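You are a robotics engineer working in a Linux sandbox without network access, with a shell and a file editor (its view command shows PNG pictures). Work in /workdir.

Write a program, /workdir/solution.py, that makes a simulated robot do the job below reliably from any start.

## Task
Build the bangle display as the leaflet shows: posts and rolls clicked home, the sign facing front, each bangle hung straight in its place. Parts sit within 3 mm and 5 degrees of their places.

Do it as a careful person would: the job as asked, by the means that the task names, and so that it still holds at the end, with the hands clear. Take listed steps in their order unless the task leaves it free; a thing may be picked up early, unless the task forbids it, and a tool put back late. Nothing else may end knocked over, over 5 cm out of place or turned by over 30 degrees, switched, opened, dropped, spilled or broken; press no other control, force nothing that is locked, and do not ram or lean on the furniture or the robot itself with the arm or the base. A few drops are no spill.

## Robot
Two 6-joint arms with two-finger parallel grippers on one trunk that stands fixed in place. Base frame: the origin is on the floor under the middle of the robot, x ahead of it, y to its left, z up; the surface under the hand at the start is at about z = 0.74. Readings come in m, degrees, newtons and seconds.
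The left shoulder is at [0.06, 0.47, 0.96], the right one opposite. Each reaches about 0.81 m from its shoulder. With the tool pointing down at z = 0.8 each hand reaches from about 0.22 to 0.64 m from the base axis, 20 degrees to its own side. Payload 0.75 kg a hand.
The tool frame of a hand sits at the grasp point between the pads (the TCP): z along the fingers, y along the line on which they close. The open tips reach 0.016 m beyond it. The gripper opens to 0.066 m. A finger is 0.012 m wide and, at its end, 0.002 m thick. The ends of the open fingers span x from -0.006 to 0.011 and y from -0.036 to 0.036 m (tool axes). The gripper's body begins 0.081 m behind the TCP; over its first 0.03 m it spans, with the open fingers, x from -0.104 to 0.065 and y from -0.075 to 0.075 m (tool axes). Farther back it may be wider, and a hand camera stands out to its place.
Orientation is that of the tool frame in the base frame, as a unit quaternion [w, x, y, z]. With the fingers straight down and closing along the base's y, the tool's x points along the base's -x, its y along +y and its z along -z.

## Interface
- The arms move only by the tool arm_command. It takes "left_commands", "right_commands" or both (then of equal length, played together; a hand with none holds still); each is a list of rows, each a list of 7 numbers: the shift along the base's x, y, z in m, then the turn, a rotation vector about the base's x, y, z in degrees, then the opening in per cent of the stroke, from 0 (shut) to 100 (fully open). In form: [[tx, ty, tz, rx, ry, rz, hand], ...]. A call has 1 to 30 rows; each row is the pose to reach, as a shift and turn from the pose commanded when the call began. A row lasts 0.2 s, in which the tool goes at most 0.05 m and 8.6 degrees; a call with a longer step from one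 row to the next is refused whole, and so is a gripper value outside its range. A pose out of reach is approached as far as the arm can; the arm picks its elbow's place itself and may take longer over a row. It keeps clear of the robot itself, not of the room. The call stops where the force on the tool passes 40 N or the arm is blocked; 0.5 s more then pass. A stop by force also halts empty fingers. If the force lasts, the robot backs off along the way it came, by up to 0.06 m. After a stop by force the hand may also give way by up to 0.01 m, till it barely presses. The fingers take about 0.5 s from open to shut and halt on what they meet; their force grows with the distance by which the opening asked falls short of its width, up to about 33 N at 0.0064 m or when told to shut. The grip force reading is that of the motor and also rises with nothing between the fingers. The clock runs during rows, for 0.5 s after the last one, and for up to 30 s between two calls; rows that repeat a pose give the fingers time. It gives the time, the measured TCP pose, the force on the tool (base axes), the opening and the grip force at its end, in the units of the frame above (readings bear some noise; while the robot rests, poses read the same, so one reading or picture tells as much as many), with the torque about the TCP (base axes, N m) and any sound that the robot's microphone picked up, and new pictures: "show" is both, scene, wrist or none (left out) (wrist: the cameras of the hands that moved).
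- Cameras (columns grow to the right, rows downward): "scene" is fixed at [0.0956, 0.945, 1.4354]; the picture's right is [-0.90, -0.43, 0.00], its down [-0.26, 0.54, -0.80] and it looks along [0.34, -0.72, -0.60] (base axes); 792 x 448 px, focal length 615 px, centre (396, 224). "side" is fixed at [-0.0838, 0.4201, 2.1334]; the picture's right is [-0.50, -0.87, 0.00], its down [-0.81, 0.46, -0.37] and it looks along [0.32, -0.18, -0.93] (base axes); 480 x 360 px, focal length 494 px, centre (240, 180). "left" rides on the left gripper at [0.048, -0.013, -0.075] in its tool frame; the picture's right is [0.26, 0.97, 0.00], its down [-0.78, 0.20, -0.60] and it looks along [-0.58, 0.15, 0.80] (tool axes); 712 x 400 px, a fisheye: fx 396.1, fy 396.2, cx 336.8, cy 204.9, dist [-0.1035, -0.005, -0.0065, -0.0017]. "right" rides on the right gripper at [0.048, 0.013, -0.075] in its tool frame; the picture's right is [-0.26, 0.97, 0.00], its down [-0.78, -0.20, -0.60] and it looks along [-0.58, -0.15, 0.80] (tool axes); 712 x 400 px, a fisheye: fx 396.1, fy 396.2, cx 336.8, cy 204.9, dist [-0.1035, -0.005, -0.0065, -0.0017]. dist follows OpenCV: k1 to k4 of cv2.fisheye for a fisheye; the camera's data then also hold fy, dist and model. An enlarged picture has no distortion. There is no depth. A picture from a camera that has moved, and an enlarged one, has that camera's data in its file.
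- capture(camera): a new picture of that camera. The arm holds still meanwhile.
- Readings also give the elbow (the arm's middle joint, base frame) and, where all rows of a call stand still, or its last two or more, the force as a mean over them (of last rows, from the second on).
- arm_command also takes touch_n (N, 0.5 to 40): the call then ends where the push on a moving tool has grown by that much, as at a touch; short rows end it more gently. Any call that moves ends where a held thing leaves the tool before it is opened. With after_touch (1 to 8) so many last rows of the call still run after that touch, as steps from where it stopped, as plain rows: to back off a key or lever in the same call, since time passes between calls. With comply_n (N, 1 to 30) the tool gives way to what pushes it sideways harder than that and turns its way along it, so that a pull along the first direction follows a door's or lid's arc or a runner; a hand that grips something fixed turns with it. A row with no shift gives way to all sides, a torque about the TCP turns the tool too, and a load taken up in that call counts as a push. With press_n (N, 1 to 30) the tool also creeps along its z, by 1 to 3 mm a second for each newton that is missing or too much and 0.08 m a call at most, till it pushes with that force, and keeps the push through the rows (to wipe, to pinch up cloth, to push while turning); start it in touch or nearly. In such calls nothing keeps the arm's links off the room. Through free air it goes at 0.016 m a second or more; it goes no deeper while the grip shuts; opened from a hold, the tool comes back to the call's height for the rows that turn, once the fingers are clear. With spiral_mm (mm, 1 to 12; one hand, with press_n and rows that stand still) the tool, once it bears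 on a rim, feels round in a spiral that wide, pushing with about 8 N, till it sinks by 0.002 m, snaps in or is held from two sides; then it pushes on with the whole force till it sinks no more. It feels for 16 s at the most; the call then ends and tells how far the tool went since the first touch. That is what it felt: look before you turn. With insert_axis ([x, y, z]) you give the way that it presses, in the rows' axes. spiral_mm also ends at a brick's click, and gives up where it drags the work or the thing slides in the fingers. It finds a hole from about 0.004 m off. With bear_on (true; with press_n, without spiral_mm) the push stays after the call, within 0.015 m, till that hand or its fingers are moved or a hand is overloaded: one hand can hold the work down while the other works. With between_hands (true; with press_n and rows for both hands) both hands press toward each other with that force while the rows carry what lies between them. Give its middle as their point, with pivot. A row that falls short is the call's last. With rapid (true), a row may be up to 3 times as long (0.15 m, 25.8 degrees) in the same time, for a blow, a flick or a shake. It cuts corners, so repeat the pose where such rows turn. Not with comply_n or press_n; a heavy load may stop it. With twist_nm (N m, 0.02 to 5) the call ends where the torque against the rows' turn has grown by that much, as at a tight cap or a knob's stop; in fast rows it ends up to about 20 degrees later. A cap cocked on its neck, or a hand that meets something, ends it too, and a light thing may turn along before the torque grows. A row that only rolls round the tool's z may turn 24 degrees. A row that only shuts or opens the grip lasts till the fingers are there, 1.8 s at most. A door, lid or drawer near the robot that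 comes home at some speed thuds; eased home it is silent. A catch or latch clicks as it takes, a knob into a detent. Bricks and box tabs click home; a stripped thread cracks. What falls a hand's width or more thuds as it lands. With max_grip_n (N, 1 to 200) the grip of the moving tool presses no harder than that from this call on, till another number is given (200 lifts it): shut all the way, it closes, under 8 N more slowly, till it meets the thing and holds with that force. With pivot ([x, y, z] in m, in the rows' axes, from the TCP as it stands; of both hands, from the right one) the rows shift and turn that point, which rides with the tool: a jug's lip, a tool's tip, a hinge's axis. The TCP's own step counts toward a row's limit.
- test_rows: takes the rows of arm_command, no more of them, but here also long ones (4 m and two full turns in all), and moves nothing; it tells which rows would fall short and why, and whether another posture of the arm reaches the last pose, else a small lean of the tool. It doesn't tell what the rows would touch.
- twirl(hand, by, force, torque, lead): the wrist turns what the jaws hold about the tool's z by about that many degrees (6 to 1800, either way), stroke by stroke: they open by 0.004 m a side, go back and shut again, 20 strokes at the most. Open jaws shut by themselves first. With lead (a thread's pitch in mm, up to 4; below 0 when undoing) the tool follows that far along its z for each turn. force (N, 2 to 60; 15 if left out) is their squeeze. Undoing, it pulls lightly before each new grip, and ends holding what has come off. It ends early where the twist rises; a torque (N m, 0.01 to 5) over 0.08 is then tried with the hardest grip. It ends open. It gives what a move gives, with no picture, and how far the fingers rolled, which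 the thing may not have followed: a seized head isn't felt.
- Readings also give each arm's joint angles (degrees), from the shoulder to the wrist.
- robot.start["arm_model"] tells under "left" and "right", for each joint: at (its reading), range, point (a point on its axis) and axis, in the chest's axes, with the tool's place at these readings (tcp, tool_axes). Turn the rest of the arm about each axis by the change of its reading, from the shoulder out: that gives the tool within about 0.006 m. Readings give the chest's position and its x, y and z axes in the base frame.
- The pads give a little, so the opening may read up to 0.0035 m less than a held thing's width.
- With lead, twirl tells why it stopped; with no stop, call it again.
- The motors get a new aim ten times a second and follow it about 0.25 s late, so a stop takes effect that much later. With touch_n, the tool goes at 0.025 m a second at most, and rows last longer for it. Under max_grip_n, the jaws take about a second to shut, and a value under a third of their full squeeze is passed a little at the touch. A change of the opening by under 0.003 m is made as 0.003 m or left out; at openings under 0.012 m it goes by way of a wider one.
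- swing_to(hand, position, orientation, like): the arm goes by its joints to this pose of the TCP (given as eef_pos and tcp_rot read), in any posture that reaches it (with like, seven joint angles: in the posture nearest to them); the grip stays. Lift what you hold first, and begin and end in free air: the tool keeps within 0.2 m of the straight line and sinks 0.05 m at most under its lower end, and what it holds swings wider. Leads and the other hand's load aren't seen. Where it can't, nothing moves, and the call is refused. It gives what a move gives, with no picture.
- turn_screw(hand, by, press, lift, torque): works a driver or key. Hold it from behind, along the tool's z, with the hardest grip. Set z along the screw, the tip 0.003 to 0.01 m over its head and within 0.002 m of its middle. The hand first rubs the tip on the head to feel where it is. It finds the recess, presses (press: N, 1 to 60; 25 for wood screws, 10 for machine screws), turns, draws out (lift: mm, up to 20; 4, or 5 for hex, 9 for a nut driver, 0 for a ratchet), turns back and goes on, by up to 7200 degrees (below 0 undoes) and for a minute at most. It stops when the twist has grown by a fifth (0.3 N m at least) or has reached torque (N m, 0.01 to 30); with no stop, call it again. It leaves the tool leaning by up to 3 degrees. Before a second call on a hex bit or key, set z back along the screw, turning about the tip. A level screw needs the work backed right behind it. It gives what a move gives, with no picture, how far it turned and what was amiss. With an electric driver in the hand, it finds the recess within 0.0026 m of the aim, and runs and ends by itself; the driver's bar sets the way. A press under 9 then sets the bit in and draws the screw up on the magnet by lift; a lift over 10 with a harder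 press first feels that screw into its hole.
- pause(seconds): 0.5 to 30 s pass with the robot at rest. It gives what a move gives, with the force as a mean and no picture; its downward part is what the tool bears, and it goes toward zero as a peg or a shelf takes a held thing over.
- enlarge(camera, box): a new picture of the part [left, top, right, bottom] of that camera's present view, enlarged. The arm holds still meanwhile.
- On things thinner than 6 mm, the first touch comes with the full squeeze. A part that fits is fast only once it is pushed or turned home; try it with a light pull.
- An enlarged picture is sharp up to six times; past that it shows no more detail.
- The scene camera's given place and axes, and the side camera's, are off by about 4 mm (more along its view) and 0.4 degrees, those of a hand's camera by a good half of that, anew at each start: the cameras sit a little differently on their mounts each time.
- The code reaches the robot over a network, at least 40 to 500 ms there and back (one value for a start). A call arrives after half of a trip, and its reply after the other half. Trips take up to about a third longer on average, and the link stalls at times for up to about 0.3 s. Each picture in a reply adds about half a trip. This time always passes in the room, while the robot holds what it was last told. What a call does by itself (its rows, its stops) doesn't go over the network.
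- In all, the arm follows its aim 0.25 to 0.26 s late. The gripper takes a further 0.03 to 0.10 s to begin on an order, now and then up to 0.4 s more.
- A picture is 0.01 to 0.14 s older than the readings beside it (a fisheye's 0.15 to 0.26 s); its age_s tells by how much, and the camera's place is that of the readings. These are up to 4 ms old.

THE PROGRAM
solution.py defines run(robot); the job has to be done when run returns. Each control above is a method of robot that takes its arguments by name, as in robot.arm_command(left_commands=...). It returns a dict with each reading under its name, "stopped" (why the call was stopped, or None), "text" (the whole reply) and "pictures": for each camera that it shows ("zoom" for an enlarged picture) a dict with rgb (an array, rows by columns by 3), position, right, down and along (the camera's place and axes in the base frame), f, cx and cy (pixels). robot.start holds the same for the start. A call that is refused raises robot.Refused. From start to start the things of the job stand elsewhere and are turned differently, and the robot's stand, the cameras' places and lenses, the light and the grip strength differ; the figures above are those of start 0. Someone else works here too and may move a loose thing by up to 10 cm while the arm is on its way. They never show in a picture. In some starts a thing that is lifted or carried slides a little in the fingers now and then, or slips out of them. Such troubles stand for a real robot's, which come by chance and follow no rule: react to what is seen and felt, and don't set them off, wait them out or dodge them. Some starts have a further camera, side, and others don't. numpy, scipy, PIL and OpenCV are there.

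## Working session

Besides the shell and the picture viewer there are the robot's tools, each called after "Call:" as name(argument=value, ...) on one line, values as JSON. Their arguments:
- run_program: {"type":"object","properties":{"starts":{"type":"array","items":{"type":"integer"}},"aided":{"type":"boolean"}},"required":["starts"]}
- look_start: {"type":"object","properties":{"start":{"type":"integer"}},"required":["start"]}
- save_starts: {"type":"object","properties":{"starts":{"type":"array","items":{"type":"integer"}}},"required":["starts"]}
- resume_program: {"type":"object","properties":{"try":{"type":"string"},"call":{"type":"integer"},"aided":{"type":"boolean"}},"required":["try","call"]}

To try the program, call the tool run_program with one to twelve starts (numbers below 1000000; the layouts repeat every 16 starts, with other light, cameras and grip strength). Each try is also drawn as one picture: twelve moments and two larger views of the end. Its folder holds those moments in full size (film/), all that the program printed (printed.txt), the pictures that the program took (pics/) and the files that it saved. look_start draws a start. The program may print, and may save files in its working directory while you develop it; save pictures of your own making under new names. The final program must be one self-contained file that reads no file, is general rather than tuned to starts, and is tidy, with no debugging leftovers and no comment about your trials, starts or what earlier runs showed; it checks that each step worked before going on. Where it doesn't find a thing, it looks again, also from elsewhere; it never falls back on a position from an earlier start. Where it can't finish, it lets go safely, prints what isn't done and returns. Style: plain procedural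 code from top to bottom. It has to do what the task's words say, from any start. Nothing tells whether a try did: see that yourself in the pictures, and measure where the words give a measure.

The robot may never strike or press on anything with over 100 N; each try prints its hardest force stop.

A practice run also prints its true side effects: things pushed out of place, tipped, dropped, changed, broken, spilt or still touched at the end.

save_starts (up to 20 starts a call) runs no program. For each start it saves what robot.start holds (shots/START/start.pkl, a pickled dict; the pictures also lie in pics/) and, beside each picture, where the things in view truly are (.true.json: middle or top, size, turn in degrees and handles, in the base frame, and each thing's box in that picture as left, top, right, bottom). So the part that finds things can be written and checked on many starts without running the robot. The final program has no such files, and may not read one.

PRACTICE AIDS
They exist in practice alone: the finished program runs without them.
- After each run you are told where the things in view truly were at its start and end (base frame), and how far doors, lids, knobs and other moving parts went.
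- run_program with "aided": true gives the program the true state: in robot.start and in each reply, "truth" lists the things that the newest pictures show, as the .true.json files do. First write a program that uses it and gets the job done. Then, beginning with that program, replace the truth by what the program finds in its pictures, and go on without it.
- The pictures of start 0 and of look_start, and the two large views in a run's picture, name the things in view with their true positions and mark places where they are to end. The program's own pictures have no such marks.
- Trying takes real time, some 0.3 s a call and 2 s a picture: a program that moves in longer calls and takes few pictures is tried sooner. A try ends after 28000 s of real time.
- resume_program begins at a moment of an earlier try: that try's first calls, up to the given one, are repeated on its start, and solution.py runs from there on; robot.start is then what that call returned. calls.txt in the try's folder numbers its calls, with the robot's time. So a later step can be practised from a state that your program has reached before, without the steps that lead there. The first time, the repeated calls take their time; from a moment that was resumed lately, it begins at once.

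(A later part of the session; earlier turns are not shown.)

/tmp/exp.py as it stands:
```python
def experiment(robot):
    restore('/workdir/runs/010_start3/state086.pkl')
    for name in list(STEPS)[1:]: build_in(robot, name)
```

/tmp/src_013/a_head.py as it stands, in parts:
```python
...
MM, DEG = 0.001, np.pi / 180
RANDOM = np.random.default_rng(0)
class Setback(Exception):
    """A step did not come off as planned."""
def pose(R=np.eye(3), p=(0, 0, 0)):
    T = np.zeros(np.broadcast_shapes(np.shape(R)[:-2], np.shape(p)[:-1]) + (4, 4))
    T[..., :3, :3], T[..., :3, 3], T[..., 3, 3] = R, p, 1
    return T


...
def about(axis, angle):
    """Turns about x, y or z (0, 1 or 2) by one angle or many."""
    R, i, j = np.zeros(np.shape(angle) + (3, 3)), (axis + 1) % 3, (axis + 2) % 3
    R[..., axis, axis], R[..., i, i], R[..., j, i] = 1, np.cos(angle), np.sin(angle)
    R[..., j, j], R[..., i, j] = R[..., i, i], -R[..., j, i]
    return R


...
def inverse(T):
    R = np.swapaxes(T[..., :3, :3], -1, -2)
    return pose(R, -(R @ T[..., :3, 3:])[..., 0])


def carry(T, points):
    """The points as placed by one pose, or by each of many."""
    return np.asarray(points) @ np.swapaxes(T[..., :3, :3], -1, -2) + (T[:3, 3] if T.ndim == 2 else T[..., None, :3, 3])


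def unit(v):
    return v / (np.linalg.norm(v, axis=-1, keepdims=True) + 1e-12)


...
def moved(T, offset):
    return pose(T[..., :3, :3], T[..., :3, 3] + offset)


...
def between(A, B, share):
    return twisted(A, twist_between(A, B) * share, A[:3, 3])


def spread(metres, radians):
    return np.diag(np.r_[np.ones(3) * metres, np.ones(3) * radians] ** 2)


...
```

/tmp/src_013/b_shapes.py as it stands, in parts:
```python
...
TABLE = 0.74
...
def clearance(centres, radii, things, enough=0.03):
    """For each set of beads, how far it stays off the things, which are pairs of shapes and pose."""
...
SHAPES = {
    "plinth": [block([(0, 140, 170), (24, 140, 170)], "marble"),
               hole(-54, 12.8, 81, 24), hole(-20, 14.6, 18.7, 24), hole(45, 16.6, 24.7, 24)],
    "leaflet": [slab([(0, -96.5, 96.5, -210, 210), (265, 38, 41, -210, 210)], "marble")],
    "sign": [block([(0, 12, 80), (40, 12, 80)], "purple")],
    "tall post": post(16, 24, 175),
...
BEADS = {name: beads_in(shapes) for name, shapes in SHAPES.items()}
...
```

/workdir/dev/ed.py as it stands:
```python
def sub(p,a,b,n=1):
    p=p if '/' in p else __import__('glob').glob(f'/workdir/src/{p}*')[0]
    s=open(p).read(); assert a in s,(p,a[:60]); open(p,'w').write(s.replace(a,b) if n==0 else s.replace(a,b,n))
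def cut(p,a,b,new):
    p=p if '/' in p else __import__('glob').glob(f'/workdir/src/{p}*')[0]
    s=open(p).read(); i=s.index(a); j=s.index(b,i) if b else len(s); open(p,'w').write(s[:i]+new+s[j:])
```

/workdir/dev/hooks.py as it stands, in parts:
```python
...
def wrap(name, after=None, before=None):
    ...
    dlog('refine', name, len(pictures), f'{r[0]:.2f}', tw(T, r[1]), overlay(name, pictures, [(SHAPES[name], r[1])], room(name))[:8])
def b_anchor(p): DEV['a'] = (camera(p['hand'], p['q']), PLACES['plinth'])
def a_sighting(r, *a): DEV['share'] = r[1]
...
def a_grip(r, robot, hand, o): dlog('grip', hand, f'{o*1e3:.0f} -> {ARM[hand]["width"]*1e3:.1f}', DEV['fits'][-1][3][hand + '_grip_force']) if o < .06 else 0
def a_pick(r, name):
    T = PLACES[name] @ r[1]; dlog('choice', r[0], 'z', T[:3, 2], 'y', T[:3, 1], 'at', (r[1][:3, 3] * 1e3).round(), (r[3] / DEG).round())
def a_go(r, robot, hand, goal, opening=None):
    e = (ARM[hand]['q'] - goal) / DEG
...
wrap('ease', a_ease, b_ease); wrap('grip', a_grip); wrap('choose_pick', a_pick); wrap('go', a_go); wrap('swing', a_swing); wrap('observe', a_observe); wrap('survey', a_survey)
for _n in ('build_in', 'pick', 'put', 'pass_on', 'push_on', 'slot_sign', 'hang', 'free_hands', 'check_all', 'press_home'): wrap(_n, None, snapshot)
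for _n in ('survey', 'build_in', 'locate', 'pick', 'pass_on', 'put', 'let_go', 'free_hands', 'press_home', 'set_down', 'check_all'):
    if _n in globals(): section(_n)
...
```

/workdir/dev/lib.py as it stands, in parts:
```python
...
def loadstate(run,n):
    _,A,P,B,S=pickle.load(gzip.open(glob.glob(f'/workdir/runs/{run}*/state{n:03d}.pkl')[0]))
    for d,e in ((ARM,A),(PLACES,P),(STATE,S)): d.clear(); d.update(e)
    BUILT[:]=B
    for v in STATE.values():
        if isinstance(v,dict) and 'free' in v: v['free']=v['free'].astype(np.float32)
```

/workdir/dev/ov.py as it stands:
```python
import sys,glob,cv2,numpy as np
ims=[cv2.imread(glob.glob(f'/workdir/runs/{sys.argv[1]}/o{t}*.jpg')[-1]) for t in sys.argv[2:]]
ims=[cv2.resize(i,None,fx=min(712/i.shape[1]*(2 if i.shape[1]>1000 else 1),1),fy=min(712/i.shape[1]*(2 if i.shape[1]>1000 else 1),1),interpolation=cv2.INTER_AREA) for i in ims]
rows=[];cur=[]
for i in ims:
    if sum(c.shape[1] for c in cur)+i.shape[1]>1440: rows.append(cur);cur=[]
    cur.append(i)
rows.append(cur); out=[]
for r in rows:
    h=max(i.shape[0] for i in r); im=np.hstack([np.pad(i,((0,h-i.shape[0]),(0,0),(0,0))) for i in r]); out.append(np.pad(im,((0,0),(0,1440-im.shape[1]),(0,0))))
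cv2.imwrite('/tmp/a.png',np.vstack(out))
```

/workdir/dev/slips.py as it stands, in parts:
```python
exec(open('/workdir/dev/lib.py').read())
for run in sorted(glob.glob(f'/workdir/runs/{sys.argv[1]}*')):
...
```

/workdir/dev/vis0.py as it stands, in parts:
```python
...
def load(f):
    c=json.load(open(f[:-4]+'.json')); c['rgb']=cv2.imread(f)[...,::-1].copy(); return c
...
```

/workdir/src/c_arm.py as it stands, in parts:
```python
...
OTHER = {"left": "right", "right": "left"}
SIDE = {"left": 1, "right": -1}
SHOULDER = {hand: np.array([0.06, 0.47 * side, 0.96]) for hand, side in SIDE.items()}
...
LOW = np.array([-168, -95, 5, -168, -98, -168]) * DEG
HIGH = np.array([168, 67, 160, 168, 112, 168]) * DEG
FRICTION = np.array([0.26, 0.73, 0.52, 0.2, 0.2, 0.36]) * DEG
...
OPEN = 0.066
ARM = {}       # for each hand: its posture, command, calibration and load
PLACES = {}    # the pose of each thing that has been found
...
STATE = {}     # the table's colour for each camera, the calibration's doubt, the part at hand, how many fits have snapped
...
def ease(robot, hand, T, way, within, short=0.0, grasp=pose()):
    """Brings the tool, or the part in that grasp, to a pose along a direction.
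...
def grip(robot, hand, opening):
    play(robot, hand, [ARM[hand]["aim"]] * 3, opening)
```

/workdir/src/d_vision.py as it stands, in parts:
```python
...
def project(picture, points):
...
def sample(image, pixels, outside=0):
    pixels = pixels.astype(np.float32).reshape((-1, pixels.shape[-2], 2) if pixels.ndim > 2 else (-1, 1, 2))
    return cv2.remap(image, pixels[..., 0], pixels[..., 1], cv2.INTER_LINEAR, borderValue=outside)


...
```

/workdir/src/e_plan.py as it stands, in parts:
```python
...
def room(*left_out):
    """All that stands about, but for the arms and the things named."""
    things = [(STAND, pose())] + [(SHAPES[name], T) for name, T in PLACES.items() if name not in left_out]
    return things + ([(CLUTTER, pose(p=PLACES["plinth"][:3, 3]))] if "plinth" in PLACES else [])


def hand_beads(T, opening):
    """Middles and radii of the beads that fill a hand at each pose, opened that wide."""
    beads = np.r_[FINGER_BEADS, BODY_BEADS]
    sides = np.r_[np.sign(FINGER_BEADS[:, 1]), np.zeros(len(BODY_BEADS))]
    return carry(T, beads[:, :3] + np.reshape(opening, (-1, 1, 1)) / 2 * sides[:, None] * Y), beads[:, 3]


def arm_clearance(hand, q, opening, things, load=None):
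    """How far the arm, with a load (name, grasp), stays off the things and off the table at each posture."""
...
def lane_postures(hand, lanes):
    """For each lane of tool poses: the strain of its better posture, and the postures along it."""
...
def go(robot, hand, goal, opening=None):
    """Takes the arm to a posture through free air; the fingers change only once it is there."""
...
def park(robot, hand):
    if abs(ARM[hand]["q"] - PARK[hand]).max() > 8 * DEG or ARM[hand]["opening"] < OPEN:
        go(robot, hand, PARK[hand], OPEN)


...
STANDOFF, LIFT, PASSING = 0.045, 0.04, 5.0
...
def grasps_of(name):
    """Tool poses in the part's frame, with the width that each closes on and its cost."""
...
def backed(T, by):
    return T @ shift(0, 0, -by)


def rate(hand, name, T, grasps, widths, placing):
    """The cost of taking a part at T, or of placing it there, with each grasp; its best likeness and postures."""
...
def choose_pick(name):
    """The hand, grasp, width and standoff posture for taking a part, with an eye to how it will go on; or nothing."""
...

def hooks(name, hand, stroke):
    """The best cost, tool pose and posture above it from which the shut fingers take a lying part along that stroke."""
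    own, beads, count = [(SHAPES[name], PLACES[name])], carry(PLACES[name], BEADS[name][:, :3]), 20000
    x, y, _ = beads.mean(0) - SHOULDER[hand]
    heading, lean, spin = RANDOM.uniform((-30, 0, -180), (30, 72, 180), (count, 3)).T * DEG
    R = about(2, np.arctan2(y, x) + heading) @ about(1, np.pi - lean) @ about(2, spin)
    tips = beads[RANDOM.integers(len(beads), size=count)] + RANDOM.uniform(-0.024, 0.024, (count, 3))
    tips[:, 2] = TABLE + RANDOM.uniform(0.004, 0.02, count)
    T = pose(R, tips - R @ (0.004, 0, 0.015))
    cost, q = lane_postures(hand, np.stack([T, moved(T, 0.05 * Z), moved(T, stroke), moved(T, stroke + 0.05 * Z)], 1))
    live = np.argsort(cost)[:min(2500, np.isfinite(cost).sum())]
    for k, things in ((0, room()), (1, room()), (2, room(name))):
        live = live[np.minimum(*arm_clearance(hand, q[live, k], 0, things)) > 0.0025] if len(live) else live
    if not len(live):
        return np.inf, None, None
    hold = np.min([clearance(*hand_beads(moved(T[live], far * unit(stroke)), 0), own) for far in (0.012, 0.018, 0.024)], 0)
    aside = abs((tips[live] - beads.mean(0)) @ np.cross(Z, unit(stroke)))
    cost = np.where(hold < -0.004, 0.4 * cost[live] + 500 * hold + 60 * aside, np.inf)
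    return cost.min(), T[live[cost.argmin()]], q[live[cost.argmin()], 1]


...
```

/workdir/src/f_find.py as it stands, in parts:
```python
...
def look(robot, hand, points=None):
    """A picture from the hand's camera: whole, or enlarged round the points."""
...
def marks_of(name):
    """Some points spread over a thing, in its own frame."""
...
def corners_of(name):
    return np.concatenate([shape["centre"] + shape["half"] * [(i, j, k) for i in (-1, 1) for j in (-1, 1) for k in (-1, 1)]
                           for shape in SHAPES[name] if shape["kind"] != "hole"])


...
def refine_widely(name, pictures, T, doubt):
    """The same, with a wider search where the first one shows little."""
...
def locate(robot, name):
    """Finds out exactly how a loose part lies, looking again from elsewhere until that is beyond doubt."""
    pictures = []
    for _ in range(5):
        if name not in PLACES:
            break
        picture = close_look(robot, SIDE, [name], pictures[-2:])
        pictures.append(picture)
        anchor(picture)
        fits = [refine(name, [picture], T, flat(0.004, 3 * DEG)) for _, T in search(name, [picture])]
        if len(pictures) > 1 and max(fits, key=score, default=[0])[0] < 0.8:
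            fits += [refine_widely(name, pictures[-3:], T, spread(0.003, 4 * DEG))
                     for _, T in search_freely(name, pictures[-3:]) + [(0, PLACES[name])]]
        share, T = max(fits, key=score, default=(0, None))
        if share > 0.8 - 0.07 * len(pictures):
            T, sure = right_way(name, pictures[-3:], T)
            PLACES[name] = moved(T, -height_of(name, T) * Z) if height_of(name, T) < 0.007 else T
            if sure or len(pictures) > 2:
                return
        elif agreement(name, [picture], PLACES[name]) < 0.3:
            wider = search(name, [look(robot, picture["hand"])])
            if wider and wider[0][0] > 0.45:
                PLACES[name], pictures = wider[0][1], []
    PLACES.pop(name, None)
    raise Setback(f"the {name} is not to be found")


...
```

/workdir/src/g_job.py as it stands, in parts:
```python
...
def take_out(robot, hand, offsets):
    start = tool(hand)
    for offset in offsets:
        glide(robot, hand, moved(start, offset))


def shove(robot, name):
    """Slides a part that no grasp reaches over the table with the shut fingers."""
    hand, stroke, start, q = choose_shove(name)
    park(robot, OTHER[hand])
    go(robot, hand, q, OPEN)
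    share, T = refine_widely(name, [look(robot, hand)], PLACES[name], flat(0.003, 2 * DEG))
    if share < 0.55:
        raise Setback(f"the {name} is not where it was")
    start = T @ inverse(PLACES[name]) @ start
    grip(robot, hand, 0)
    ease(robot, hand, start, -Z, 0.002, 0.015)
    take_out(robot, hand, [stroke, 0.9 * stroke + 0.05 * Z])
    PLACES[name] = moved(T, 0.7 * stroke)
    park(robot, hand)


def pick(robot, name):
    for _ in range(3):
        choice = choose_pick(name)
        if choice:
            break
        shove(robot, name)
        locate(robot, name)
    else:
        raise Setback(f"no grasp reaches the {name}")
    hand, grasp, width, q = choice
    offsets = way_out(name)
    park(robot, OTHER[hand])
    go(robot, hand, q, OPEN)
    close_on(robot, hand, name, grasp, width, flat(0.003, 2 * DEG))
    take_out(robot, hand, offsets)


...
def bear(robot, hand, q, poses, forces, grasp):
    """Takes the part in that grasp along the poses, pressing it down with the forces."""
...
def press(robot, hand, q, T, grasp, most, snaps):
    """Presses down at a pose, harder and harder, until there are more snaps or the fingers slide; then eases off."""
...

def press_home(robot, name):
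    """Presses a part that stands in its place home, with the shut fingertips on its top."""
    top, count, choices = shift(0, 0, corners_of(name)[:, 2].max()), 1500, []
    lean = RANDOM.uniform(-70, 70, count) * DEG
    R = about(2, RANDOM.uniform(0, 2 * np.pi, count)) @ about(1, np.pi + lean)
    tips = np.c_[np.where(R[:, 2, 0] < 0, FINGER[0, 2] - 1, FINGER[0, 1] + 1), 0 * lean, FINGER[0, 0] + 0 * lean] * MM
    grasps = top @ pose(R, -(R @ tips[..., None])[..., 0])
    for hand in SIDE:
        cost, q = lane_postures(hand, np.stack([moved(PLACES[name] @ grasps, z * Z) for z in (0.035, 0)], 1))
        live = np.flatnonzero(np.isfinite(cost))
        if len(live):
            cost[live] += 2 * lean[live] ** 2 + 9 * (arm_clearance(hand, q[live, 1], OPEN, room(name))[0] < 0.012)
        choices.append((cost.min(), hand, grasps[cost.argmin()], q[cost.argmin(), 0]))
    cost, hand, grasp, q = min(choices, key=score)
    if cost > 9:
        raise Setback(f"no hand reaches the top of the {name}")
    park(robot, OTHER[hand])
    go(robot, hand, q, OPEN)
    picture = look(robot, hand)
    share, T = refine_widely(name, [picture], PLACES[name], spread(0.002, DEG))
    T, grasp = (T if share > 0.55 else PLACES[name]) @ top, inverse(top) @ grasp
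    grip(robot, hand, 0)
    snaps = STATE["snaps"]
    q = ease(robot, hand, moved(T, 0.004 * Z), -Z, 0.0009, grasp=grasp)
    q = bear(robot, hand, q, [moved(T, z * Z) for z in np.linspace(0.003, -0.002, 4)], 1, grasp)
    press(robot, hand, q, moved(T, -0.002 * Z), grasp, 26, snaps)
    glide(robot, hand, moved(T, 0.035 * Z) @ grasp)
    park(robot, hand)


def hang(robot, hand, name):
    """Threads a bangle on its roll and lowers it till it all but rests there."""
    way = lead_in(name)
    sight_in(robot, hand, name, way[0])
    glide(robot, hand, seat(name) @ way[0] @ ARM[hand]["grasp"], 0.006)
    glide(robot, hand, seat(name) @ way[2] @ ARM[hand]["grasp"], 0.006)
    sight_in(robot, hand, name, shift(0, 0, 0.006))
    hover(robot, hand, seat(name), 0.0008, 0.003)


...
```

View /tmp/a.png

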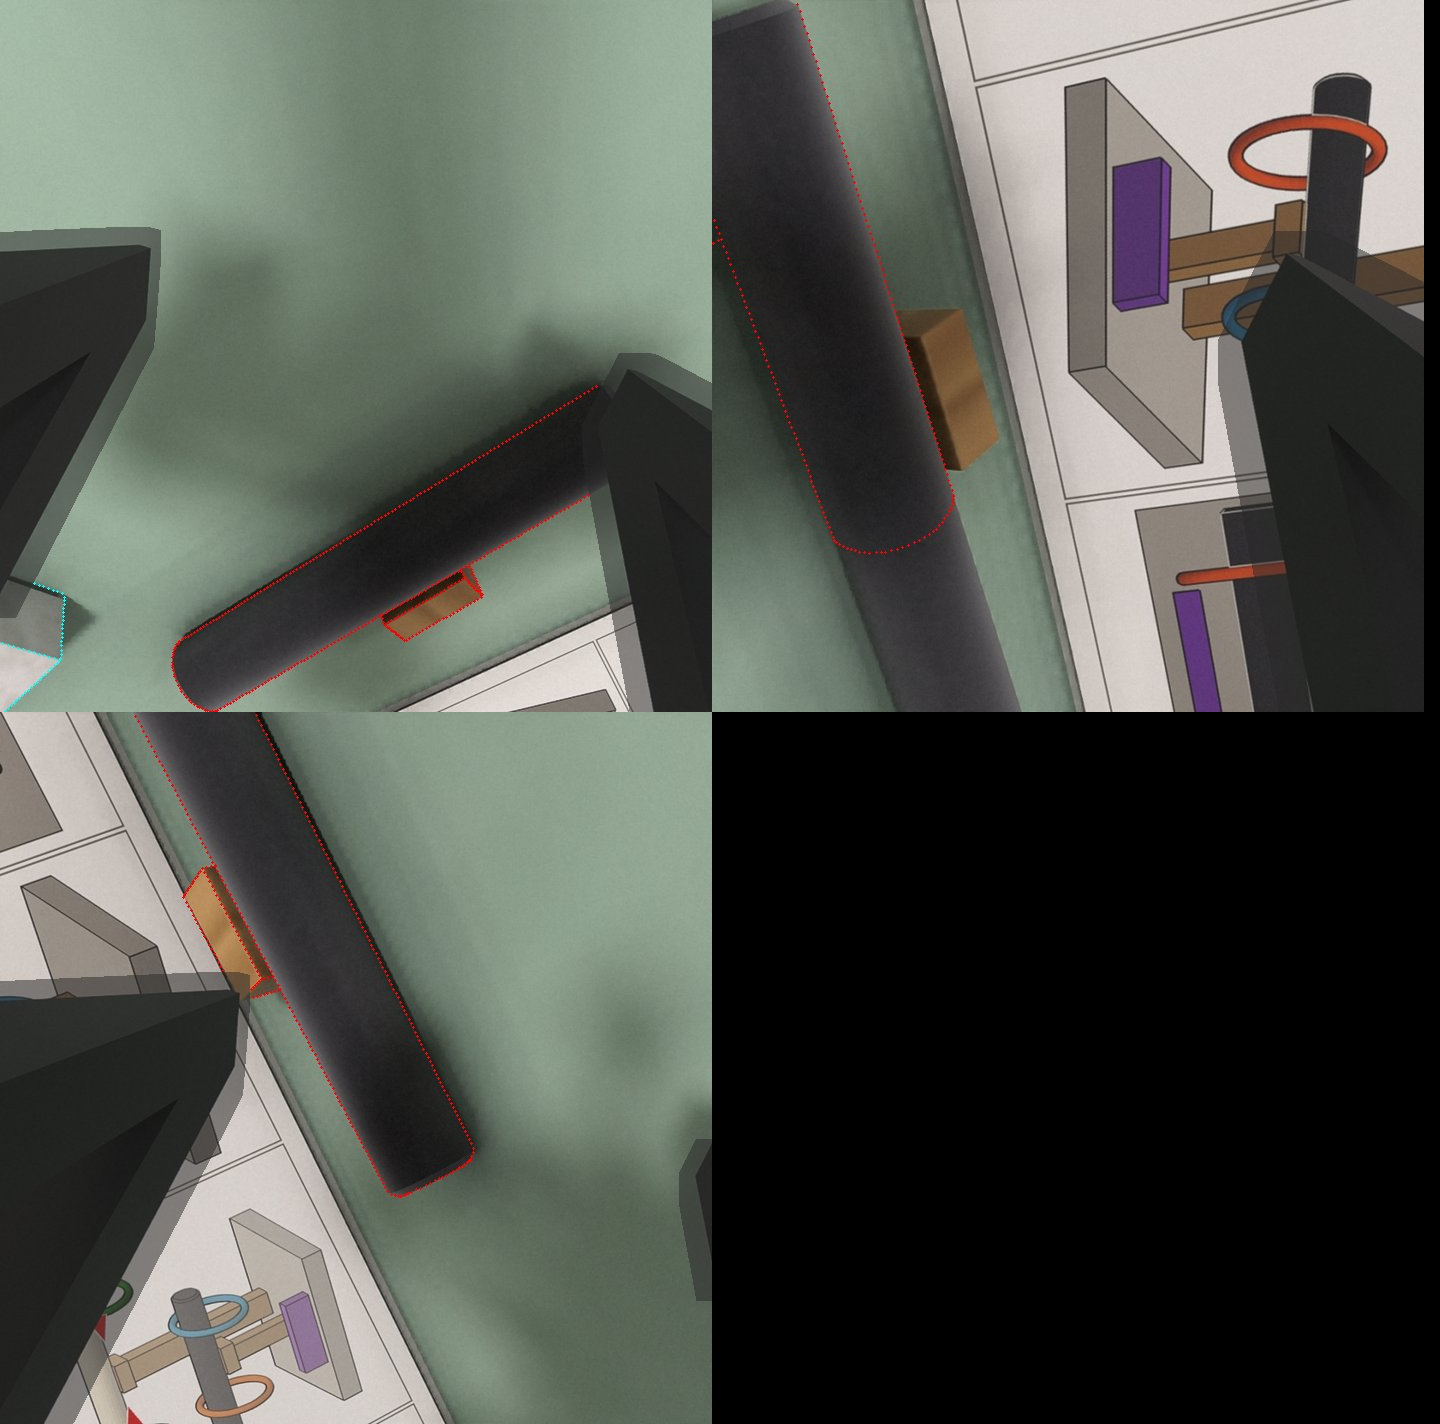

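```bash
cd /workdir && cat > /tmp/t.py <<'EOF'
exec(open('dev/lib.py').read())
import time
loadstate('013_start98',195); STATE['misses']=0
name='black roll'; hand='left'
print(PLACES[name], PLACES['leaflet'], PLACES['plinth'][:3,3]); print(ARM[hand]['offsets']/DEG, ARM[hand]['base'])
stroke=np.array([-.065,.02,0])
own, beads, count = [(SHAPES[name], PLACES[name])], carry(PLACES[name], BEADS[name][:, :3]), 40000
swept = carry(PLACES[name], BEADS[name][:, :3]) + np.linspace(0.3, 1.1, 5)[:, None, None] * stroke
print('swept',clearance(swept, BEADS[name][:, 3], room(name)))
x, y, _ = beads.mean(0) - SHOULDER[hand]
heading, lean, spin = RANDOM.uniform((-30, 0, -180), (30, 72, 180), (count, 3)).T * DEG
R = about(2, np.arctan2(y, x) + heading) @ about(1, np.pi - lean) @ about(2, spin)
tips = beads[RANDOM.integers(len(beads), size=count)] + RANDOM.uniform(-0.024, 0.024, (count, 3))
tips[:, 2] = TABLE + RANDOM.uniform(0.004, 0.02, count)
T = pose(R, tips - R @ (0.004, 0, 0.015))
cost, q = lane_postures(hand, np.stack([T, moved(T, 0.05 * Z), moved(T, stroke), moved(T, stroke + 0.05 * Z)], 1))
live = np.argsort(cost)[:min(2500, np.isfinite(cost).sum())]; print(np.isfinite(cost).sum(), np.sort(cost)[[0,100,1000]])
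for k, things in ((0, room()), (1, room()), (2, room(name))):
    a,b=arm_clearance(hand, q[live, k], 0, things); print((a>.0025).sum(), (b>.0025).sum())
    live = live[np.minimum(a,b) > 0.0025]; print(len(live))
hold = np.min([clearance(*hand_beads(moved(T[live], far * unit(stroke)), 0), own) for far in (0.012, 0.018, 0.024)], 0)
print(np.sort(hold)[:20]*1e3)
k=live[np.argsort(hold)[:5]]; print(tips[k], lean[k]/DEG, cost[k], q[k,0]/DEG)
EOF
python3 /tmp/t.py
```

```text
[[-0.02 -0.23 -0.97  0.75]
 [ 0.01 -0.97  0.22  0.14]
 [-1.   -0.01  0.02  0.75]
 [ 0.    0.    0.    1.  ]] [[ 0.97  0.25  0.    0.89]
 [-0.25  0.97  0.    0.15]
 [ 0.    0.    1.    0.74]
 [ 0.    0.    0.    1.  ]] [0.56 0.01 0.74]
[ 0.22  0.08  0.3   0.55 -0.24  2.15] [[ 1.   -0.    0.   -0.  ]
 [ 0.    1.   -0.    0.  ]
 [-0.    0.    1.    0.01]
 [ 0.    0.    0.    1.  ]]
swept [0.03 0.03 0.03 0.02 0.01]
234 [4.99 8.46  inf]
176 53
45
45 45
45
45 45
45
[12.68 13.34 14.39 14.69 14.86 15.06 15.07 15.26 16.03 16.12 17.23 17.32 17.35 17.37 17.55 17.65 18.19 18.41 18.48 18.73]
[[0.74 0.23 0.76]
 [0.73 0.23 0.75]
 [0.72 0.17 0.76]
 [0.72 0.2  0.75]
 [0.73 0.22 0.76]] [43.71 44.22 44.37 43.23 55.02] [8.79 8.15 9.66 8.8  8.44] [[ -22.73   66.36   47.38   22.39   24.78  133.75]
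 [ -18.07   65.33   50.31  -16.18   20.8  -107.18]
 [ -24.76   66.76   46.03    4.61   22.65  -76.23]
 [ -20.87   66.42   46.39  -12.72   24.36  -14.01]
 [ -27.63   66.43   53.24   70.68   24.72   -5.68]]
```

```bash
cd /workdir && cat > /tmp/t.py <<'EOF'
import pickle,glob,numpy as np
s=pickle.load(open('shots/2/start.pkl','rb'))
print([ (j['range']) for j in s['arm_model']['left']['joints']] if 'joints' in s['arm_model']['left'] else s['arm_model']['left'])
for run in sorted(glob.glob('runs/01[23]*')):
    R=pickle.load(open(run+'/replies.pkl','rb')); last={}; out=[]
    for n,name,kw,r,A in R:
        for t in r.get('truth') or []:
            c=np.array(t['centre'])
            if t['name'] in last and c[2]<.775 and last[t['name']][1][2]<.775 and np.linalg.norm(c-last[t['name']][1])>.008: out.append((t['name'],last[t['name']][0],n,last[t['name']][1][:2].tolist(),c[:2].tolist()))
            last[t['name']]=(n,c)
    print(run,out[:5])
EOF
python3 /tmp/t.py | cut -c1-420
```

```text
{'at': [53.14, 22.9, 0.0, 62.62, 0.03, 95.9, 52.89], 'range': [[-175.0, 175.0], [-104.0, 70.0], [0.0, 0.0], [2.0, 178.0], [-175.0, 175.0], [-105.0, 126.0], [-175.0, 175.0]], 'point': [[0.06, 0.47, -0.0481], [0.06, 0.47, 0.0], [0.06, 0.47, 0.0], [0.1629, 0.3327, 0.2532], [0.2826, 0.1732, 0.2688], [0.3424, 0.0934, 0.2766], [0.3408, 0.0954, 0.1719]], 'axis': [[0.0, 0.0, -1.0], [0.8001, 0.5999, 0.0], [0.0, 0.0, 0.0], [0.
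runs/012_start0 []
runs/012_start11 [('name sign', 51, 52, [0.576, 0.394], [0.584, 0.386])]
runs/012_start3 []
runs/013_start100 []
runs/013_start101 [('blue bangle', 625, 626, [0.502, -0.323], [0.501, -0.323])]
runs/013_start103 [('cream roll', 263, 265, [0.668, -0.233], [0.729, -0.24])]
runs/013_start104 []
runs/013_start107 []
runs/013_start108 []
runs/013_start109 []
runs/013_start110 []
runs/013_start96 [('cream roll', 239, 240, [0.463, -0.058], [0.473, -0.062])]
runs/013_start97 [('cream roll', 205, 207, [0.612, -0.147], [0.642, -0.065])]
runs/013_start98 [('black roll', 146, 148, [0.644, 0.195], [0.695, 0.16]), ('black roll', 148, 150, [0.695, 0.16], [0.737, 0.135])]
runs/013_start99 []
```

```bash
cd /workdir && cat > /tmp/e3.py <<'EOF'
import sys; sys.path.insert(0,'/workdir/dev')
from ed import *
sub('c','HIGH = np.array([168, 67,','HIGH = np.array([168, 69,')
cut('e','def hooks(name',None,'''def choose_touch(name, spots, costs, stroke):
    """How the shut fingertips bear on one of the spots and then go along a stroke, rising up on the way.

    Returns the cost, the hand, the pose of the tips at both ends, the tool's pose against the tips and the posture above.
    """
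    choices, count = [(np.inf,)], 6000
    for hand in SIDE:
        k, lean = RANDOM.integers(len(spots), size=count), RANDOM.uniform(-68, 68, count) * DEG
        x, y, _ = (spots[k] - SHOULDER[hand]).T
        heading = np.arctan2(y, x) + np.pi * (RANDOM.integers(2, size=count) + RANDOM.uniform(-0.8, 0.8, count) ** 3)
        start = pose(about(2, heading) @ about(1, np.pi + lean), spots[k])
        end = pose(about(2, heading) @ about(1, np.pi + lean * (1 - 3 * np.linalg.norm(stroke))), spots[k] + stroke)
        grasps = pose(p=np.c_[np.where(lean < 0, -0.0076, 0), 0 * lean, 0 * lean - 0.0152])
        lane = [moved(start, unit(spots[k] - SHOULDER[hand]) * 0.004 - 0.004 * Z), moved(start, 0.035 * Z), end, moved(end, 0.035 * Z)]
        cost, q = lane_postures(hand, np.stack([T @ grasps for T in lane], 1))
        cost += costs[k] + 2 * lean ** 2
        for best in np.argsort(cost)[:min(200, np.isfinite(cost).sum())]:
            gap, height = arm_clearance(hand, q[best], np.array([0, OPEN, 0, OPEN]), room(name))
            if gap.min() > 0.006 and height.min() > 0.001:
                choices.append((cost[best], hand, start[best], end[best], grasps[best], q[best, 1]))
                break
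    return min(choices, key=score)


def choose_drag(name):
    """The stroke, and the touch on its top, that slide a part over the table to where it can be taken."""
    grasps, widths, costs = grasps_of(name)
    beads, radii = carry(PLACES[name], BEADS[name][:, :3]), BEADS[name][:, 3]
    tops = beads + radii[:, None] * Z
    tops, choices = tops[tops[:, 2] > tops[:, 2].max() - 0.003], [(np.inf,)]
    for way in about(2, (np.arange(12) + RANDOM.uniform()) * 30 * DEG) @ X:
        T = moved(PLACES[name], 0.07 * way)
        if clearance(beads + np.linspace(0.02, 0.08, 5)[:, None, None] * way, radii, room(name)).min() > 0.002:
            after = min(min(np.min(costs + rate(hand, name, T, grasps, widths, False)[0]), 20)
                        + 100 * abs(np.linalg.norm(T[:3, 3] - SHOULDER[hand]) - 0.55) for hand in SIDE)
            aside = abs((tops - beads.mean(0)) @ np.cross(Z, way))
            choices.append(choose_touch(name, tops - 0.003 * way, after + 40 * aside, 0.07 * way))
    return min(choices, key=score)


''')
cut('g','def shove(robot, name):','def pick(','''def touch(robot, name, choice):
    """Sets the shut fingertips just over a chosen spot on a part; returns hand, grasp, posture and both ends of the stroke."""
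    if not np.isfinite(choice[0]):
        raise Setback(f"no hand reaches the {name}")
    _, hand, start, end, grasp, q = choice
    park(robot, OTHER[hand])
    go(robot, hand, q, OPEN)
    share, T = refine_widely(name, [look(robot, hand)], PLACES[name], spread(0.002, DEG))
    if share < 0.55:
        raise Setback(f"the {name} is not where it was")
    start, end = T @ inverse(PLACES[name]) @ [start, end]
    grip(robot, hand, 0)
    return hand, grasp, ease(robot, hand, moved(start, 0.004 * Z), -Z, 0.0012, grasp=grasp), start, end


def drag(robot, name):
    """Slides a part that no grasp reaches over the table, bearing on it with the shut fingertips."""
    hand, grasp, q, start, end = touch(robot, name, choose_drag(name))
    poses = [moved(between(start, end, share), -0.001 * Z) for share in np.r_[0, 0, np.linspace(0, 1, 16)]]
    bear(robot, hand, q, poses, 2.5, grasp)
    take_out(robot, hand, [0.035 * Z])
    PLACES[name] = moved(PLACES[name], 0.6 * (end - start)[:3, 3])
    park(robot, hand)


''')
sub('g','        shove(robot, name)\n','        drag(robot, name)\n')
cut('g','def press_home(robot, name):','def hang(','''def press_home(robot, name):
    """Presses a part that stands in its place home, with the shut fingertips on its top."""
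    top, snaps = carry(PLACES[name], corners_of(name)[:, 2].max() * Z), STATE["snaps"]
    hand, grasp, q, T, _ = touch(robot, name, choose_touch(name, top[None], np.zeros(1), np.zeros(3)))
    q = bear(robot, hand, q, [moved(T, z * Z) for z in np.linspace(0.003, -0.002, 4)], 1, grasp)
    press(robot, hand, q, moved(T, -0.002 * Z), grasp, 26, snaps)
    take_out(robot, hand, [0.035 * Z])
    park(robot, hand)


''')
sub('f','''            if sure or len(pictures) > 2:
                return
''','''            whole = sample(picture["free"], project(picture, carry(T, marks_of(name)))).mean() > 0.7
            if sure and whole or len(pictures) > 2:
                return
''')
sub('/workdir/dev/hooks.py',"'press_home'): wrap(_n, None, snapshot)","'press_home', 'drag'): wrap(_n, None, snapshot)")
sub('/workdir/dev/hooks.py',"'set_down', 'check_all'):","'set_down', 'check_all', 'drag'):")
sub('/workdir/dev/hooks.py',"def a_pick(r, name):\n","def a_pick(r, name):\n    if not r: return\n")
EOF
python3 /tmp/e3.py; cat > /tmp/t.py <<'EOF'
exec(open('dev/lib.py').read())
import time
loadstate('013_start98',195); STATE['misses']=0
n='black roll'
print(choose_pick(n))
for _ in range(3):
  t=time.time()
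  r=choose_drag(n); print(time.time()-t,r[0])
  if len(r)>1: print(r[1],r[2][:3,3]*1e3,r[2][:3,2],r[2][:3,0],(r[3]-r[2])[:3,3]*1e3,r[5]/DEG)
loadstate('013_start110',0)
EOF
python3 /tmp/t.py
```

```text
None
0.6049890518188477 53.45722754938219
left [742.14 187.33 767.33] [ 0.79 -0.33 -0.52] [-0.48  0.2  -0.86] [-55.08  43.2    0.  ] [-22.79  61.98  54.17  -0.19   4.63  -2.51]
0.6691141128540039 53.25208183158162
left [746.71 206.38 767.44] [ 0.8  -0.31 -0.52] [-0.49  0.19 -0.85] [-61.26  33.87   0.  ] [-21.29  61.34  55.19  -0.18   4.7   -2.53]
0.8367407321929932 53.25131965603268
left [745.97 205.5  767.44] [ 0.8  -0.3  -0.51] [-0.48  0.18 -0.86] [-44.02  54.43   0.  ] [-21.55  61.19  55.88  10.59   3.65 -13.65]
```

```bash
cd /workdir && dev/res 013_start98 195 'STATE["misses"]=0
pick(robot,"black roll")
put(robot,"black roll")
observe(robot,"black roll",SIDE,spread(.002,2*DEG))
BUILT.append("black roll")
STATE["snaps"]-=1
try: press_home(robot,"black roll")
finally: dlog(STATE["snaps"])'; grep -n "" runs/013_start98/calls.txt | sed -n '193,198p' | cut -c1-150
```

```text
runs/013_start98
193:193 526.1 s arm_command
194:194 527.3 s arm_command
195:195 527.4 s enlarge
196:196 535.6 s arm_command
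197:197 536.8 s arm_command
198:198 542.4 s arm_command
```

Call:
resume_program(try="013_start98", call=195, aided=true)

```text
start 98: the program ran to its end; ended at 539 s after 3 calls; force stops 0; side effects: none; picture: runs/014_start98/film.png
truly, at the start (base frame, m): orange bangle middle [0.389, -0.129, 0.745], turned -79.0 degrees; blue bangle middle [0.407, 0.114, 0.745], turned -147.0 degrees; pink bangle middle [0.389, -0.278, 0.745], turned -94.0 degrees; green bangle middle [0.371, 0.26, 0.745], turned -82.0 degrees; name sign middle [0.41, -0.001, 0.76], turned -89.0 degrees; short post middle [0.515, 0.238, 0.747], turned 171.0 degrees; black roll middle [0.644, 0.195, 0.753], turned -104.0 degrees; tall post middle [0.479, -0.266, 0.748], turned 1.0 degrees; cream roll middle [0.608, -0.194, 0.759], turned -68.0 degrees; marble plinth middle [0.555, 0.0, 0.752], turned -90.0 degrees
truly, at the end (base frame, m): orange bangle middle [0.389, -0.129, 0.745], turned -79.0 degrees; blue bangle middle [0.407, 0.114, 0.745], turned -147.0 degrees; pink bangle middle [0.389, -0.278, 0.745], turned -94.0 degrees; green bangle middle [0.371, 0.26, 0.745], turned -82.0 degrees; name sign middle [0.501, 0.001, 0.77], turned -90.0 degrees; short post middle [0.534, 0.001, 0.8], turned 91.0 degrees; black roll middle [0.737, 0.135, 0.753], turned -104.0 degrees; tall post middle [0.599, 0.0, 0.838], turned 89.0 degrees; cream roll middle [0.608, -0.194, 0.759], turned -68.0 degrees; leaflet middle [0.892, 0.143, 0.873], turned -108.0 degrees; marble plinth middle [0.554, 0.001, 0.752], turned -90.0 degrees
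```

```bash
cd /workdir && dev/lg 014_start98 0 999; python3 dev/ov.py 014_start98 198
```

```text
195 pick black roll t=0
195 drag black roll t=0
198 refine black roll 1 0.00 [0.92 0.02 0.52]mm [0.04 0.35 -0.08]deg o198_001
198 SETBACK the black roll is not where it was
198 Traceback (most recent call last): | 2082, in run | 2089, in experiment | 1683, in pick | 1670, in drag | 1662, in touch | <run_path>.Setback: the black roll is not w
198 end t=539 real 12 cpu 3 ['plinth', 'sign', 'short post', 'tall post']
```

View /tmp/a.png

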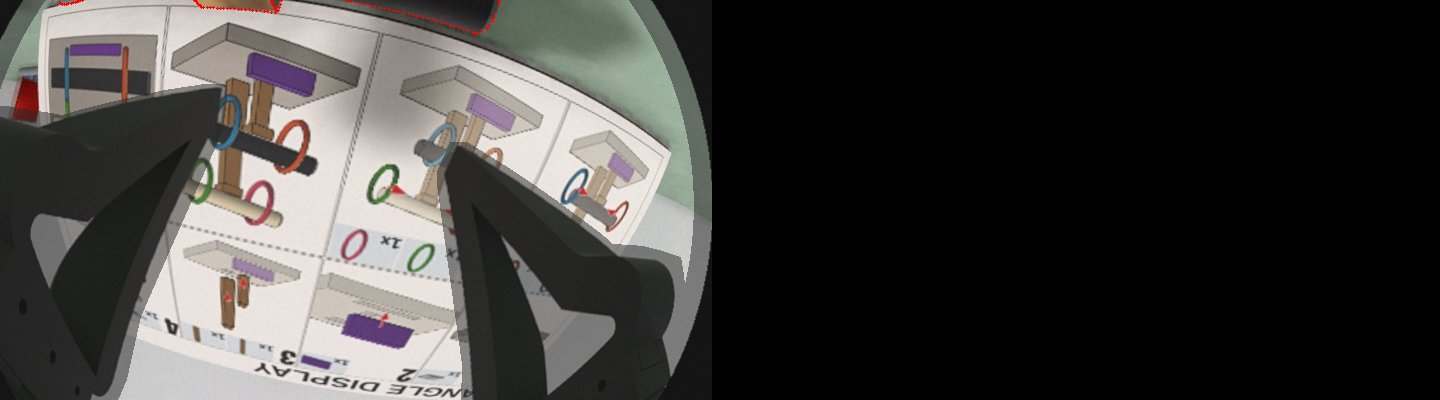

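```bash
cd /workdir && cat > /tmp/e4.py <<'EOF'
import sys; sys.path.insert(0,'/workdir/dev')
from ed import *
sub('e','''        lane = [moved(start, unit(spots[k] - SHOULDER[hand]) * 0.004 - 0.004 * Z), moved(start, 0.035 * Z), end, moved(end, 0.035 * Z)]
''','''        beyond = moved(start, 0.004 * (unit(spots[k] - SHOULDER[hand]) - Z))
        lane = [beyond, backed(moved(start, 0.008 * Z), STANDOFF), end, moved(end, 0.035 * Z)]
''')
EOF
python3 /tmp/e4.py; dev/mk /tmp/exp.py
```

```text
(no output)
```

Call:
resume_program(try="013_start98", call=195, aided=true)

```text
start 98: the program ran to its end; ended at 571 s after 14 calls; force stops 0; side effects: none; picture: runs/015_start98/film.png
truly, at the start (base frame, m): orange bangle middle [0.389, -0.129, 0.745], turned -79.0 degrees; blue bangle middle [0.407, 0.114, 0.745], turned -147.0 degrees; pink bangle middle [0.389, -0.278, 0.745], turned -94.0 degrees; green bangle middle [0.371, 0.26, 0.745], turned -82.0 degrees; name sign middle [0.41, -0.001, 0.76], turned -89.0 degrees; short post middle [0.515, 0.238, 0.747], turned 171.0 degrees; black roll middle [0.644, 0.195, 0.753], turned -104.0 degrees; tall post middle [0.479, -0.266, 0.748], turned 1.0 degrees; cream roll middle [0.608, -0.194, 0.759], turned -68.0 degrees; marble plinth middle [0.555, 0.0, 0.752], turned -90.0 degrees
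truly, at the end (base frame, m): orange bangle middle [0.389, -0.129, 0.745], turned -79.0 degrees; blue bangle middle [0.407, 0.114, 0.745], turned -147.0 degrees; pink bangle middle [0.389, -0.278, 0.745], turned -94.0 degrees; green bangle middle [0.371, 0.26, 0.745], turned -82.0 degrees; name sign middle [0.501, 0.001, 0.77], turned -90.0 degrees; short post middle [0.534, 0.001, 0.8], turned 91.0 degrees; black roll middle [0.686, 0.176, 0.754], turned -84.0 degrees; tall post middle [0.599, 0.0, 0.838], turned 89.0 degrees; cream roll middle [0.608, -0.194, 0.759], turned -68.0 degrees; marble plinth middle [0.554, 0.001, 0.752], turned -90.0 degrees; leaflet middle [0.892, 0.143, 0.873], turned -108.0 degrees
```

```bash
cd /workdir && dev/lg 015_start98 0 999
```

```text
195 pick black roll t=0
195 drag black roll t=0
198 refine black roll 1 0.83 [0.43 -0.88 0.03]mm [0.14 0.97 -0.32]deg o198_001
199 grip left 0 -> 0.0 26.0
201 ease 2 [-0.56 0.39 -0.92]mm [-0.17 -0.11 -0.1]deg trim [0.02 0.04 0.26 -0.09 0. 0.23]
202 bear 2.5 18 [-4.69 -0.75 -6.68]mm [0.25 0.77 -0.19]degF[8.9 -4.2 -1.6] w0.0
206 locate black roll t=562
209 Traceback (most recent call last): | 2083, in run | 2090, in experiment | 1685, in pick | 1565, in locate | 2029, in a_anchor | KeyError: 'share' | 
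209 end t=570 real 29 cpu 3 ['plinth', 'sign', 'short post', 'tall post']
```

```bash
cd /workdir && sed -i "s/^def b_anchor(p): DEV\['a'\]/def b_anchor(p): DEV['share'] = 0; DEV['a']/" dev/hooks.py && dev/mk /tmp/exp.py
```

```text
(no output)
```

Call:
resume_program(try="013_start98", call=195, aided=true)

```text
start 98: the program ran to its end; ended at 925 s after 138 calls; force stops 0; side effects: none; picture: runs/016_start98/film.png
truly, at the start (base frame, m): orange bangle middle [0.389, -0.129, 0.745], turned -79.0 degrees; blue bangle middle [0.407, 0.114, 0.745], turned -147.0 degrees; pink bangle middle [0.389, -0.278, 0.745], turned -94.0 degrees; green bangle middle [0.371, 0.26, 0.745], turned -82.0 degrees; name sign middle [0.41, -0.001, 0.76], turned -89.0 degrees; short post middle [0.515, 0.238, 0.747], turned 171.0 degrees; black roll middle [0.644, 0.195, 0.753], turned -104.0 degrees; tall post middle [0.479, -0.266, 0.748], turned 1.0 degrees; cream roll middle [0.608, -0.194, 0.759], turned -68.0 degrees; marble plinth middle [0.555, 0.0, 0.752], turned -90.0 degrees
truly, at the end (base frame, m): orange bangle middle [0.389, -0.129, 0.745], turned -79.0 degrees; blue bangle middle [0.407, 0.114, 0.745], turned -147.0 degrees; pink bangle middle [0.389, -0.278, 0.745], turned -94.0 degrees; green bangle middle [0.371, 0.26, 0.745], turned -82.0 degrees; name sign middle [0.5, 0.001, 0.77], turned -90.0 degrees; short post middle [0.534, 0.001, 0.8], turned 91.0 degrees; black roll middle [0.534, 0.001, 0.859], turned -88.0 degrees; tall post middle [0.599, 0.0, 0.838], turned 89.0 degrees; cream roll middle [0.608, -0.194, 0.759], turned -68.0 degrees
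```

```bash
cd /workdir && dev/lg 016_start98 206 999
```

```text
206 locate black roll t=562
209 located black roll [683. 184. 753.] err [-2. 7. 0.] z [-0.99 -0.1 0.03] o209_002
209 choice left z [0.24 -0.45 -0.86] y [-0.97 -0.09 -0.22] at [-10. -68. 28.] [-12. 56. 55. -30. 52. -91.]
211 refine black roll 1 0.99 [0.35 -1.04 1.75]mm [0.32 0.06 0.03]deg o211_003
214 ease 2 [0.29 -0.22 0.01]mm [-0.12 0.01 0.02]deg trim [0. 0. 0. 0. 0. 0.]
215 grip left 0 -> 24.5 33.5
216 put black roll t=586
216 pass_on black roll t=586
221 refine black roll 1 0.92 [-0.3 2.82 -2.81]mm [0.19 0.38 -0.13]deg o221_004
225 ease 3 [-0.21 0.19 -0.29]mm [0.29 -0.01 -0.12]deg trim [0.02 -0.03 -0.1 -0.05 -0.1 0.14]
226 grip right 0 -> 24.6 33.1
226 let_go left t=616
227 grip left 41 -> 40.7 0.0
232 ease 1 [0.32 0.31 -0.91]mm [0.05 -0.05 -0.05]deg trim [0. 0. 0. 0. 0. 0.]
237 refine black roll 2 0.73 [1.96 -1.16 -0.23]mm [0.4 -0.2 0.47]deg o237_005
237 observed black roll [2.74 -2.92 44.32]mm [0.19 0.08 0.24]deg truth ([0.536, -0.002, 0.905], -89.0, 1)
238 ease 1 [-0.16 -0.22 -1.38]mm [-0.29 0.03 0.04]deg trim [0. 0. 0. 0. 0. 0.]
244 refine black roll 2 0.86 [-0.34 -0.36 0.23]mm [0.01 -0.59 0.16]deg o244_006
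244 observed black roll [0.08 -1.93 44.15]mm [-0.48 -0.24 0.18]deg truth ([0.534, -0.001, 0.905], -89.0, 1)
245 ease 1 [-0.12 -0.1 -0.52]mm [-0.3 -0.15 0.12]deg trim [0. 0. 0. 0. 0. 0.]
252 refine black roll 2 0.75 [-0.19 0.32 -0.13]mm [0.08 0.11 0.27]deg o252_007
252 observed black roll [-0.18 -2.1 43.22]mm [-0.52 0.43 0.24]deg truth ([0.534, -0.001, 0.904], -90.0, 1)
253 ease 1 [-0.6 0.27 -1.2]mm [-0.21 0.12 -0.]deg trim [0. 0. 0. 0. 0. 0.]
259 refine black roll 2 0.92 [-0.21 -0.3 0.05]mm [-0.03 -0.34 -0.16]deg o259_008
259 observed black roll [-0.12 -1.84 44.6]mm [-0.48 0.09 -0.34]deg truth ([0.534, -0.001, 0.905], -90.0, 1)
260 ease 1 [-0.22 -0.22 -0.32]mm [0.04 -0.11 0.01]deg trim [0. 0. 0. 0. 0. 0.]
266 refine black roll 2 0.78 [0.75 0.27 -0.13]mm [-0.05 0.9 -0.22]deg o266_009
266 observed black roll [0.3 -1.85 16.15]mm [-0.32 1.17 -0.14]deg truth ([0.534, -0.001, 0.877], -90.0, 0)
268 ease 2 [0.89 0.44 1.29]mm [0.12 -0.26 0.23]deg trim [-0.03 -0.07 -0.14 0.1 0.03 -0.08]
274 refine black roll 2 0.85 [-0.49 -0.37 0.04]mm [-0.01 -0.86 0.23]deg o274_010
274 observed black roll [0.22 -2.32 17.12]mm [-0.14 -0.72 0.01]deg truth ([0.534, -0.001, 0.878], -90.0, 1)
275 ease 1 [-0.39 -0.32 -0.16]mm [0.08 0.23 -0.01]deg trim [-0.03 -0.07 -0.14 0.1 0.03 -0.08]
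281 refine black roll 2 0.66 [0.82 0.8 -0.31]mm [0.19 0.87 0.34]deg o281_011
281 observed black roll [1.15 -1.41 16.81]mm [0.08 1.27 0.26]deg truth ([0.535, -0.001, 0.878], -90.0, 0)
282 ease 1 [0.24 0.41 0.04]mm [-0.02 -0.14 0.08]deg trim [-0.03 -0.07 -0.14 0.1 0.03 -0.08]
287 refine black roll 2 0.76 [-0.6 -0.78 0.28]mm [-0.2 -0.63 -0.62]deg o287_012
287 observed black roll [-0.3 -2.25 18.03]mm [-0.52 -0.53 -0.76]deg truth ([0.533, -0.001, 0.879], -90.0, 1)
290 ease 3 [0.38 0.1 0.28]mm [0.13 0.02 0.23]deg trim [-0.07 0.04 -0.33 0.36 0.21 -0.26]
291 bear 1 7 part-seat [-0.16 -0.29 1.79]mm [-0.03 0.33 0.18]deg F[-0.4 1.1 2.] w24.6
292 bear 2 5 part-seat [0.09 -0.18 0.13]mm [0.28 0.21 0.03]deg F[1.7 1.9 5.9] w24.5
293 bear 4 2 part-seat [-0.2 -0.43 -0.08]mm [0.11 0.15 0.17]deg F[-3.3 -1.1 5.9] w24.5
294 bear 6 2 part-seat [-0.24 -0.27 -0.24]mm [-0.06 -0.02 0.18]deg F[1.5 2. 8.6] w24.5
295 bear 8 2 part-seat [-0.25 -0.48 -0.22]mm [-0.48 -0.37 0.34]deg F[4.1 4. 11.8] w24.5
296 bear 10 2 part-seat [-0.45 -1.01 -0.15]mm [-0.84 -0.27 0.54]deg F[-0.2 1.3 11.9] w24.6
297 bear 12 2 part-seat [-0.42 -0.93 -0.35]mm [-0.99 -0.6 0.73]deg F[6.6 7.7 14.1] w24.6
298 >> arm_command ['heard: snap']
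298 bear 14 2 part-seat [-0.33 -0.91 -1.34]mm [-1.4 -0.98 0.97]deg F[2.3 6.1 15.] w24.6
299 bear 0.0 3 part-seat [0.54 -0.49 -1.59]mm [-0.25 -0.25 0.67]deg F[0.2 -0.4 1.9] w24.4
299 let_go right t=854
300 grip right 40 -> 40.4 0.0
309 refine black roll 2 0.92 [-0.1 -0.19 -1.07]mm [0.11 -0.78 1.02]deg o309_013
309 observed black roll [-0.14 -0.14 -1.07]mm [0.11 -0.78 1.03]deg truth ([0.534, 0.001, 0.859], -88.0, 0)
309 press_home black roll t=879
312 refine black roll 1 0.99 [-0.66 0.6 0.25]mm [0.15 0.23 0.03]deg o312_014
313 grip left 0 -> 0.0 26.1
315 ease 2 [0.84 -0.71 -0.18]mm [-0.25 -0.35 -0.11]deg trim [0.02 -0.03 -0.07 0.02 -0.14 0.01]
316 bear 1 4 [0.55 -0.88 3.82]mm [-0.27 -0.46 -0.21]degF[0.6 0.8 7.5] w0.0
317 bear 4 2 [0.56 -0.72 3.63]mm [-0.28 -0.45 -0.09]degF[-1. 2.6 9.3] w0.0
318 bear 6 2 [0.52 -0.69 3.62]mm [-0.47 -0.43 -0.29]degF[3.6 -3.3 11.9] w0.0
319 bear 8 2 [0.3 -0.23 3.63]mm [-0.35 -0.31 -0.14]degF[-1.1 -0.2 12.2] w0.0
320 bear 10 2 [0.27 -0.18 3.53]mm [-0.16 -0.5 -0.17]degF[0.3 0.8 13.3] w0.0
321 bear 12 2 [-0.07 -0.04 3.6]mm [-0.1 -0.15 -0.3]degF[1.3 -1.1 13.6] w0.0
322 bear 14 2 [-0.17 0.14 3.61]mm [-0.08 -0.03 -0.2]degF[1.4 0.3 14.6] w0.0
323 bear 16 2 [-0.17 0.06 3.5]mm [-0.12 0.02 -0.08]degF[2.8 -1. 17.9] w0.0
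324 bear 18 2 [-0.08 0.16 3.41]mm [-0.11 0.02 -0.08]degF[8.8 -9. 22.5] w0.0
325 bear 20 2 [-0.45 0.61 3.39]mm [0.04 0.18 0.05]degF[4.3 -2.8 20.8] w0.0
326 bear 22 2 [-0.69 0.84 3.41]mm [0.15 0.21 0.09]degF[2.8 -3.1 21.7] w0.0
327 bear 24 2 [-0.85 0.87 3.38]mm [0.22 0.28 -0.02]degF[4.5 -4.6 23.6] w0.0
328 bear 26 2 [-0.85 0.91 3.29]mm [0.13 0.32 -0.04]degF[6.5 -5.7 24.5] w0.0
329 bear 0.0 3 [0.6 -0.91 3.51]mm [-0.28 -0.35 -0.33]degF[-2.3 3.3 7.8] w0.0
333 2
333 end t=925 real 407 cpu 38 ['plinth', 'sign', 'short post', 'tall post', 'black roll']
```

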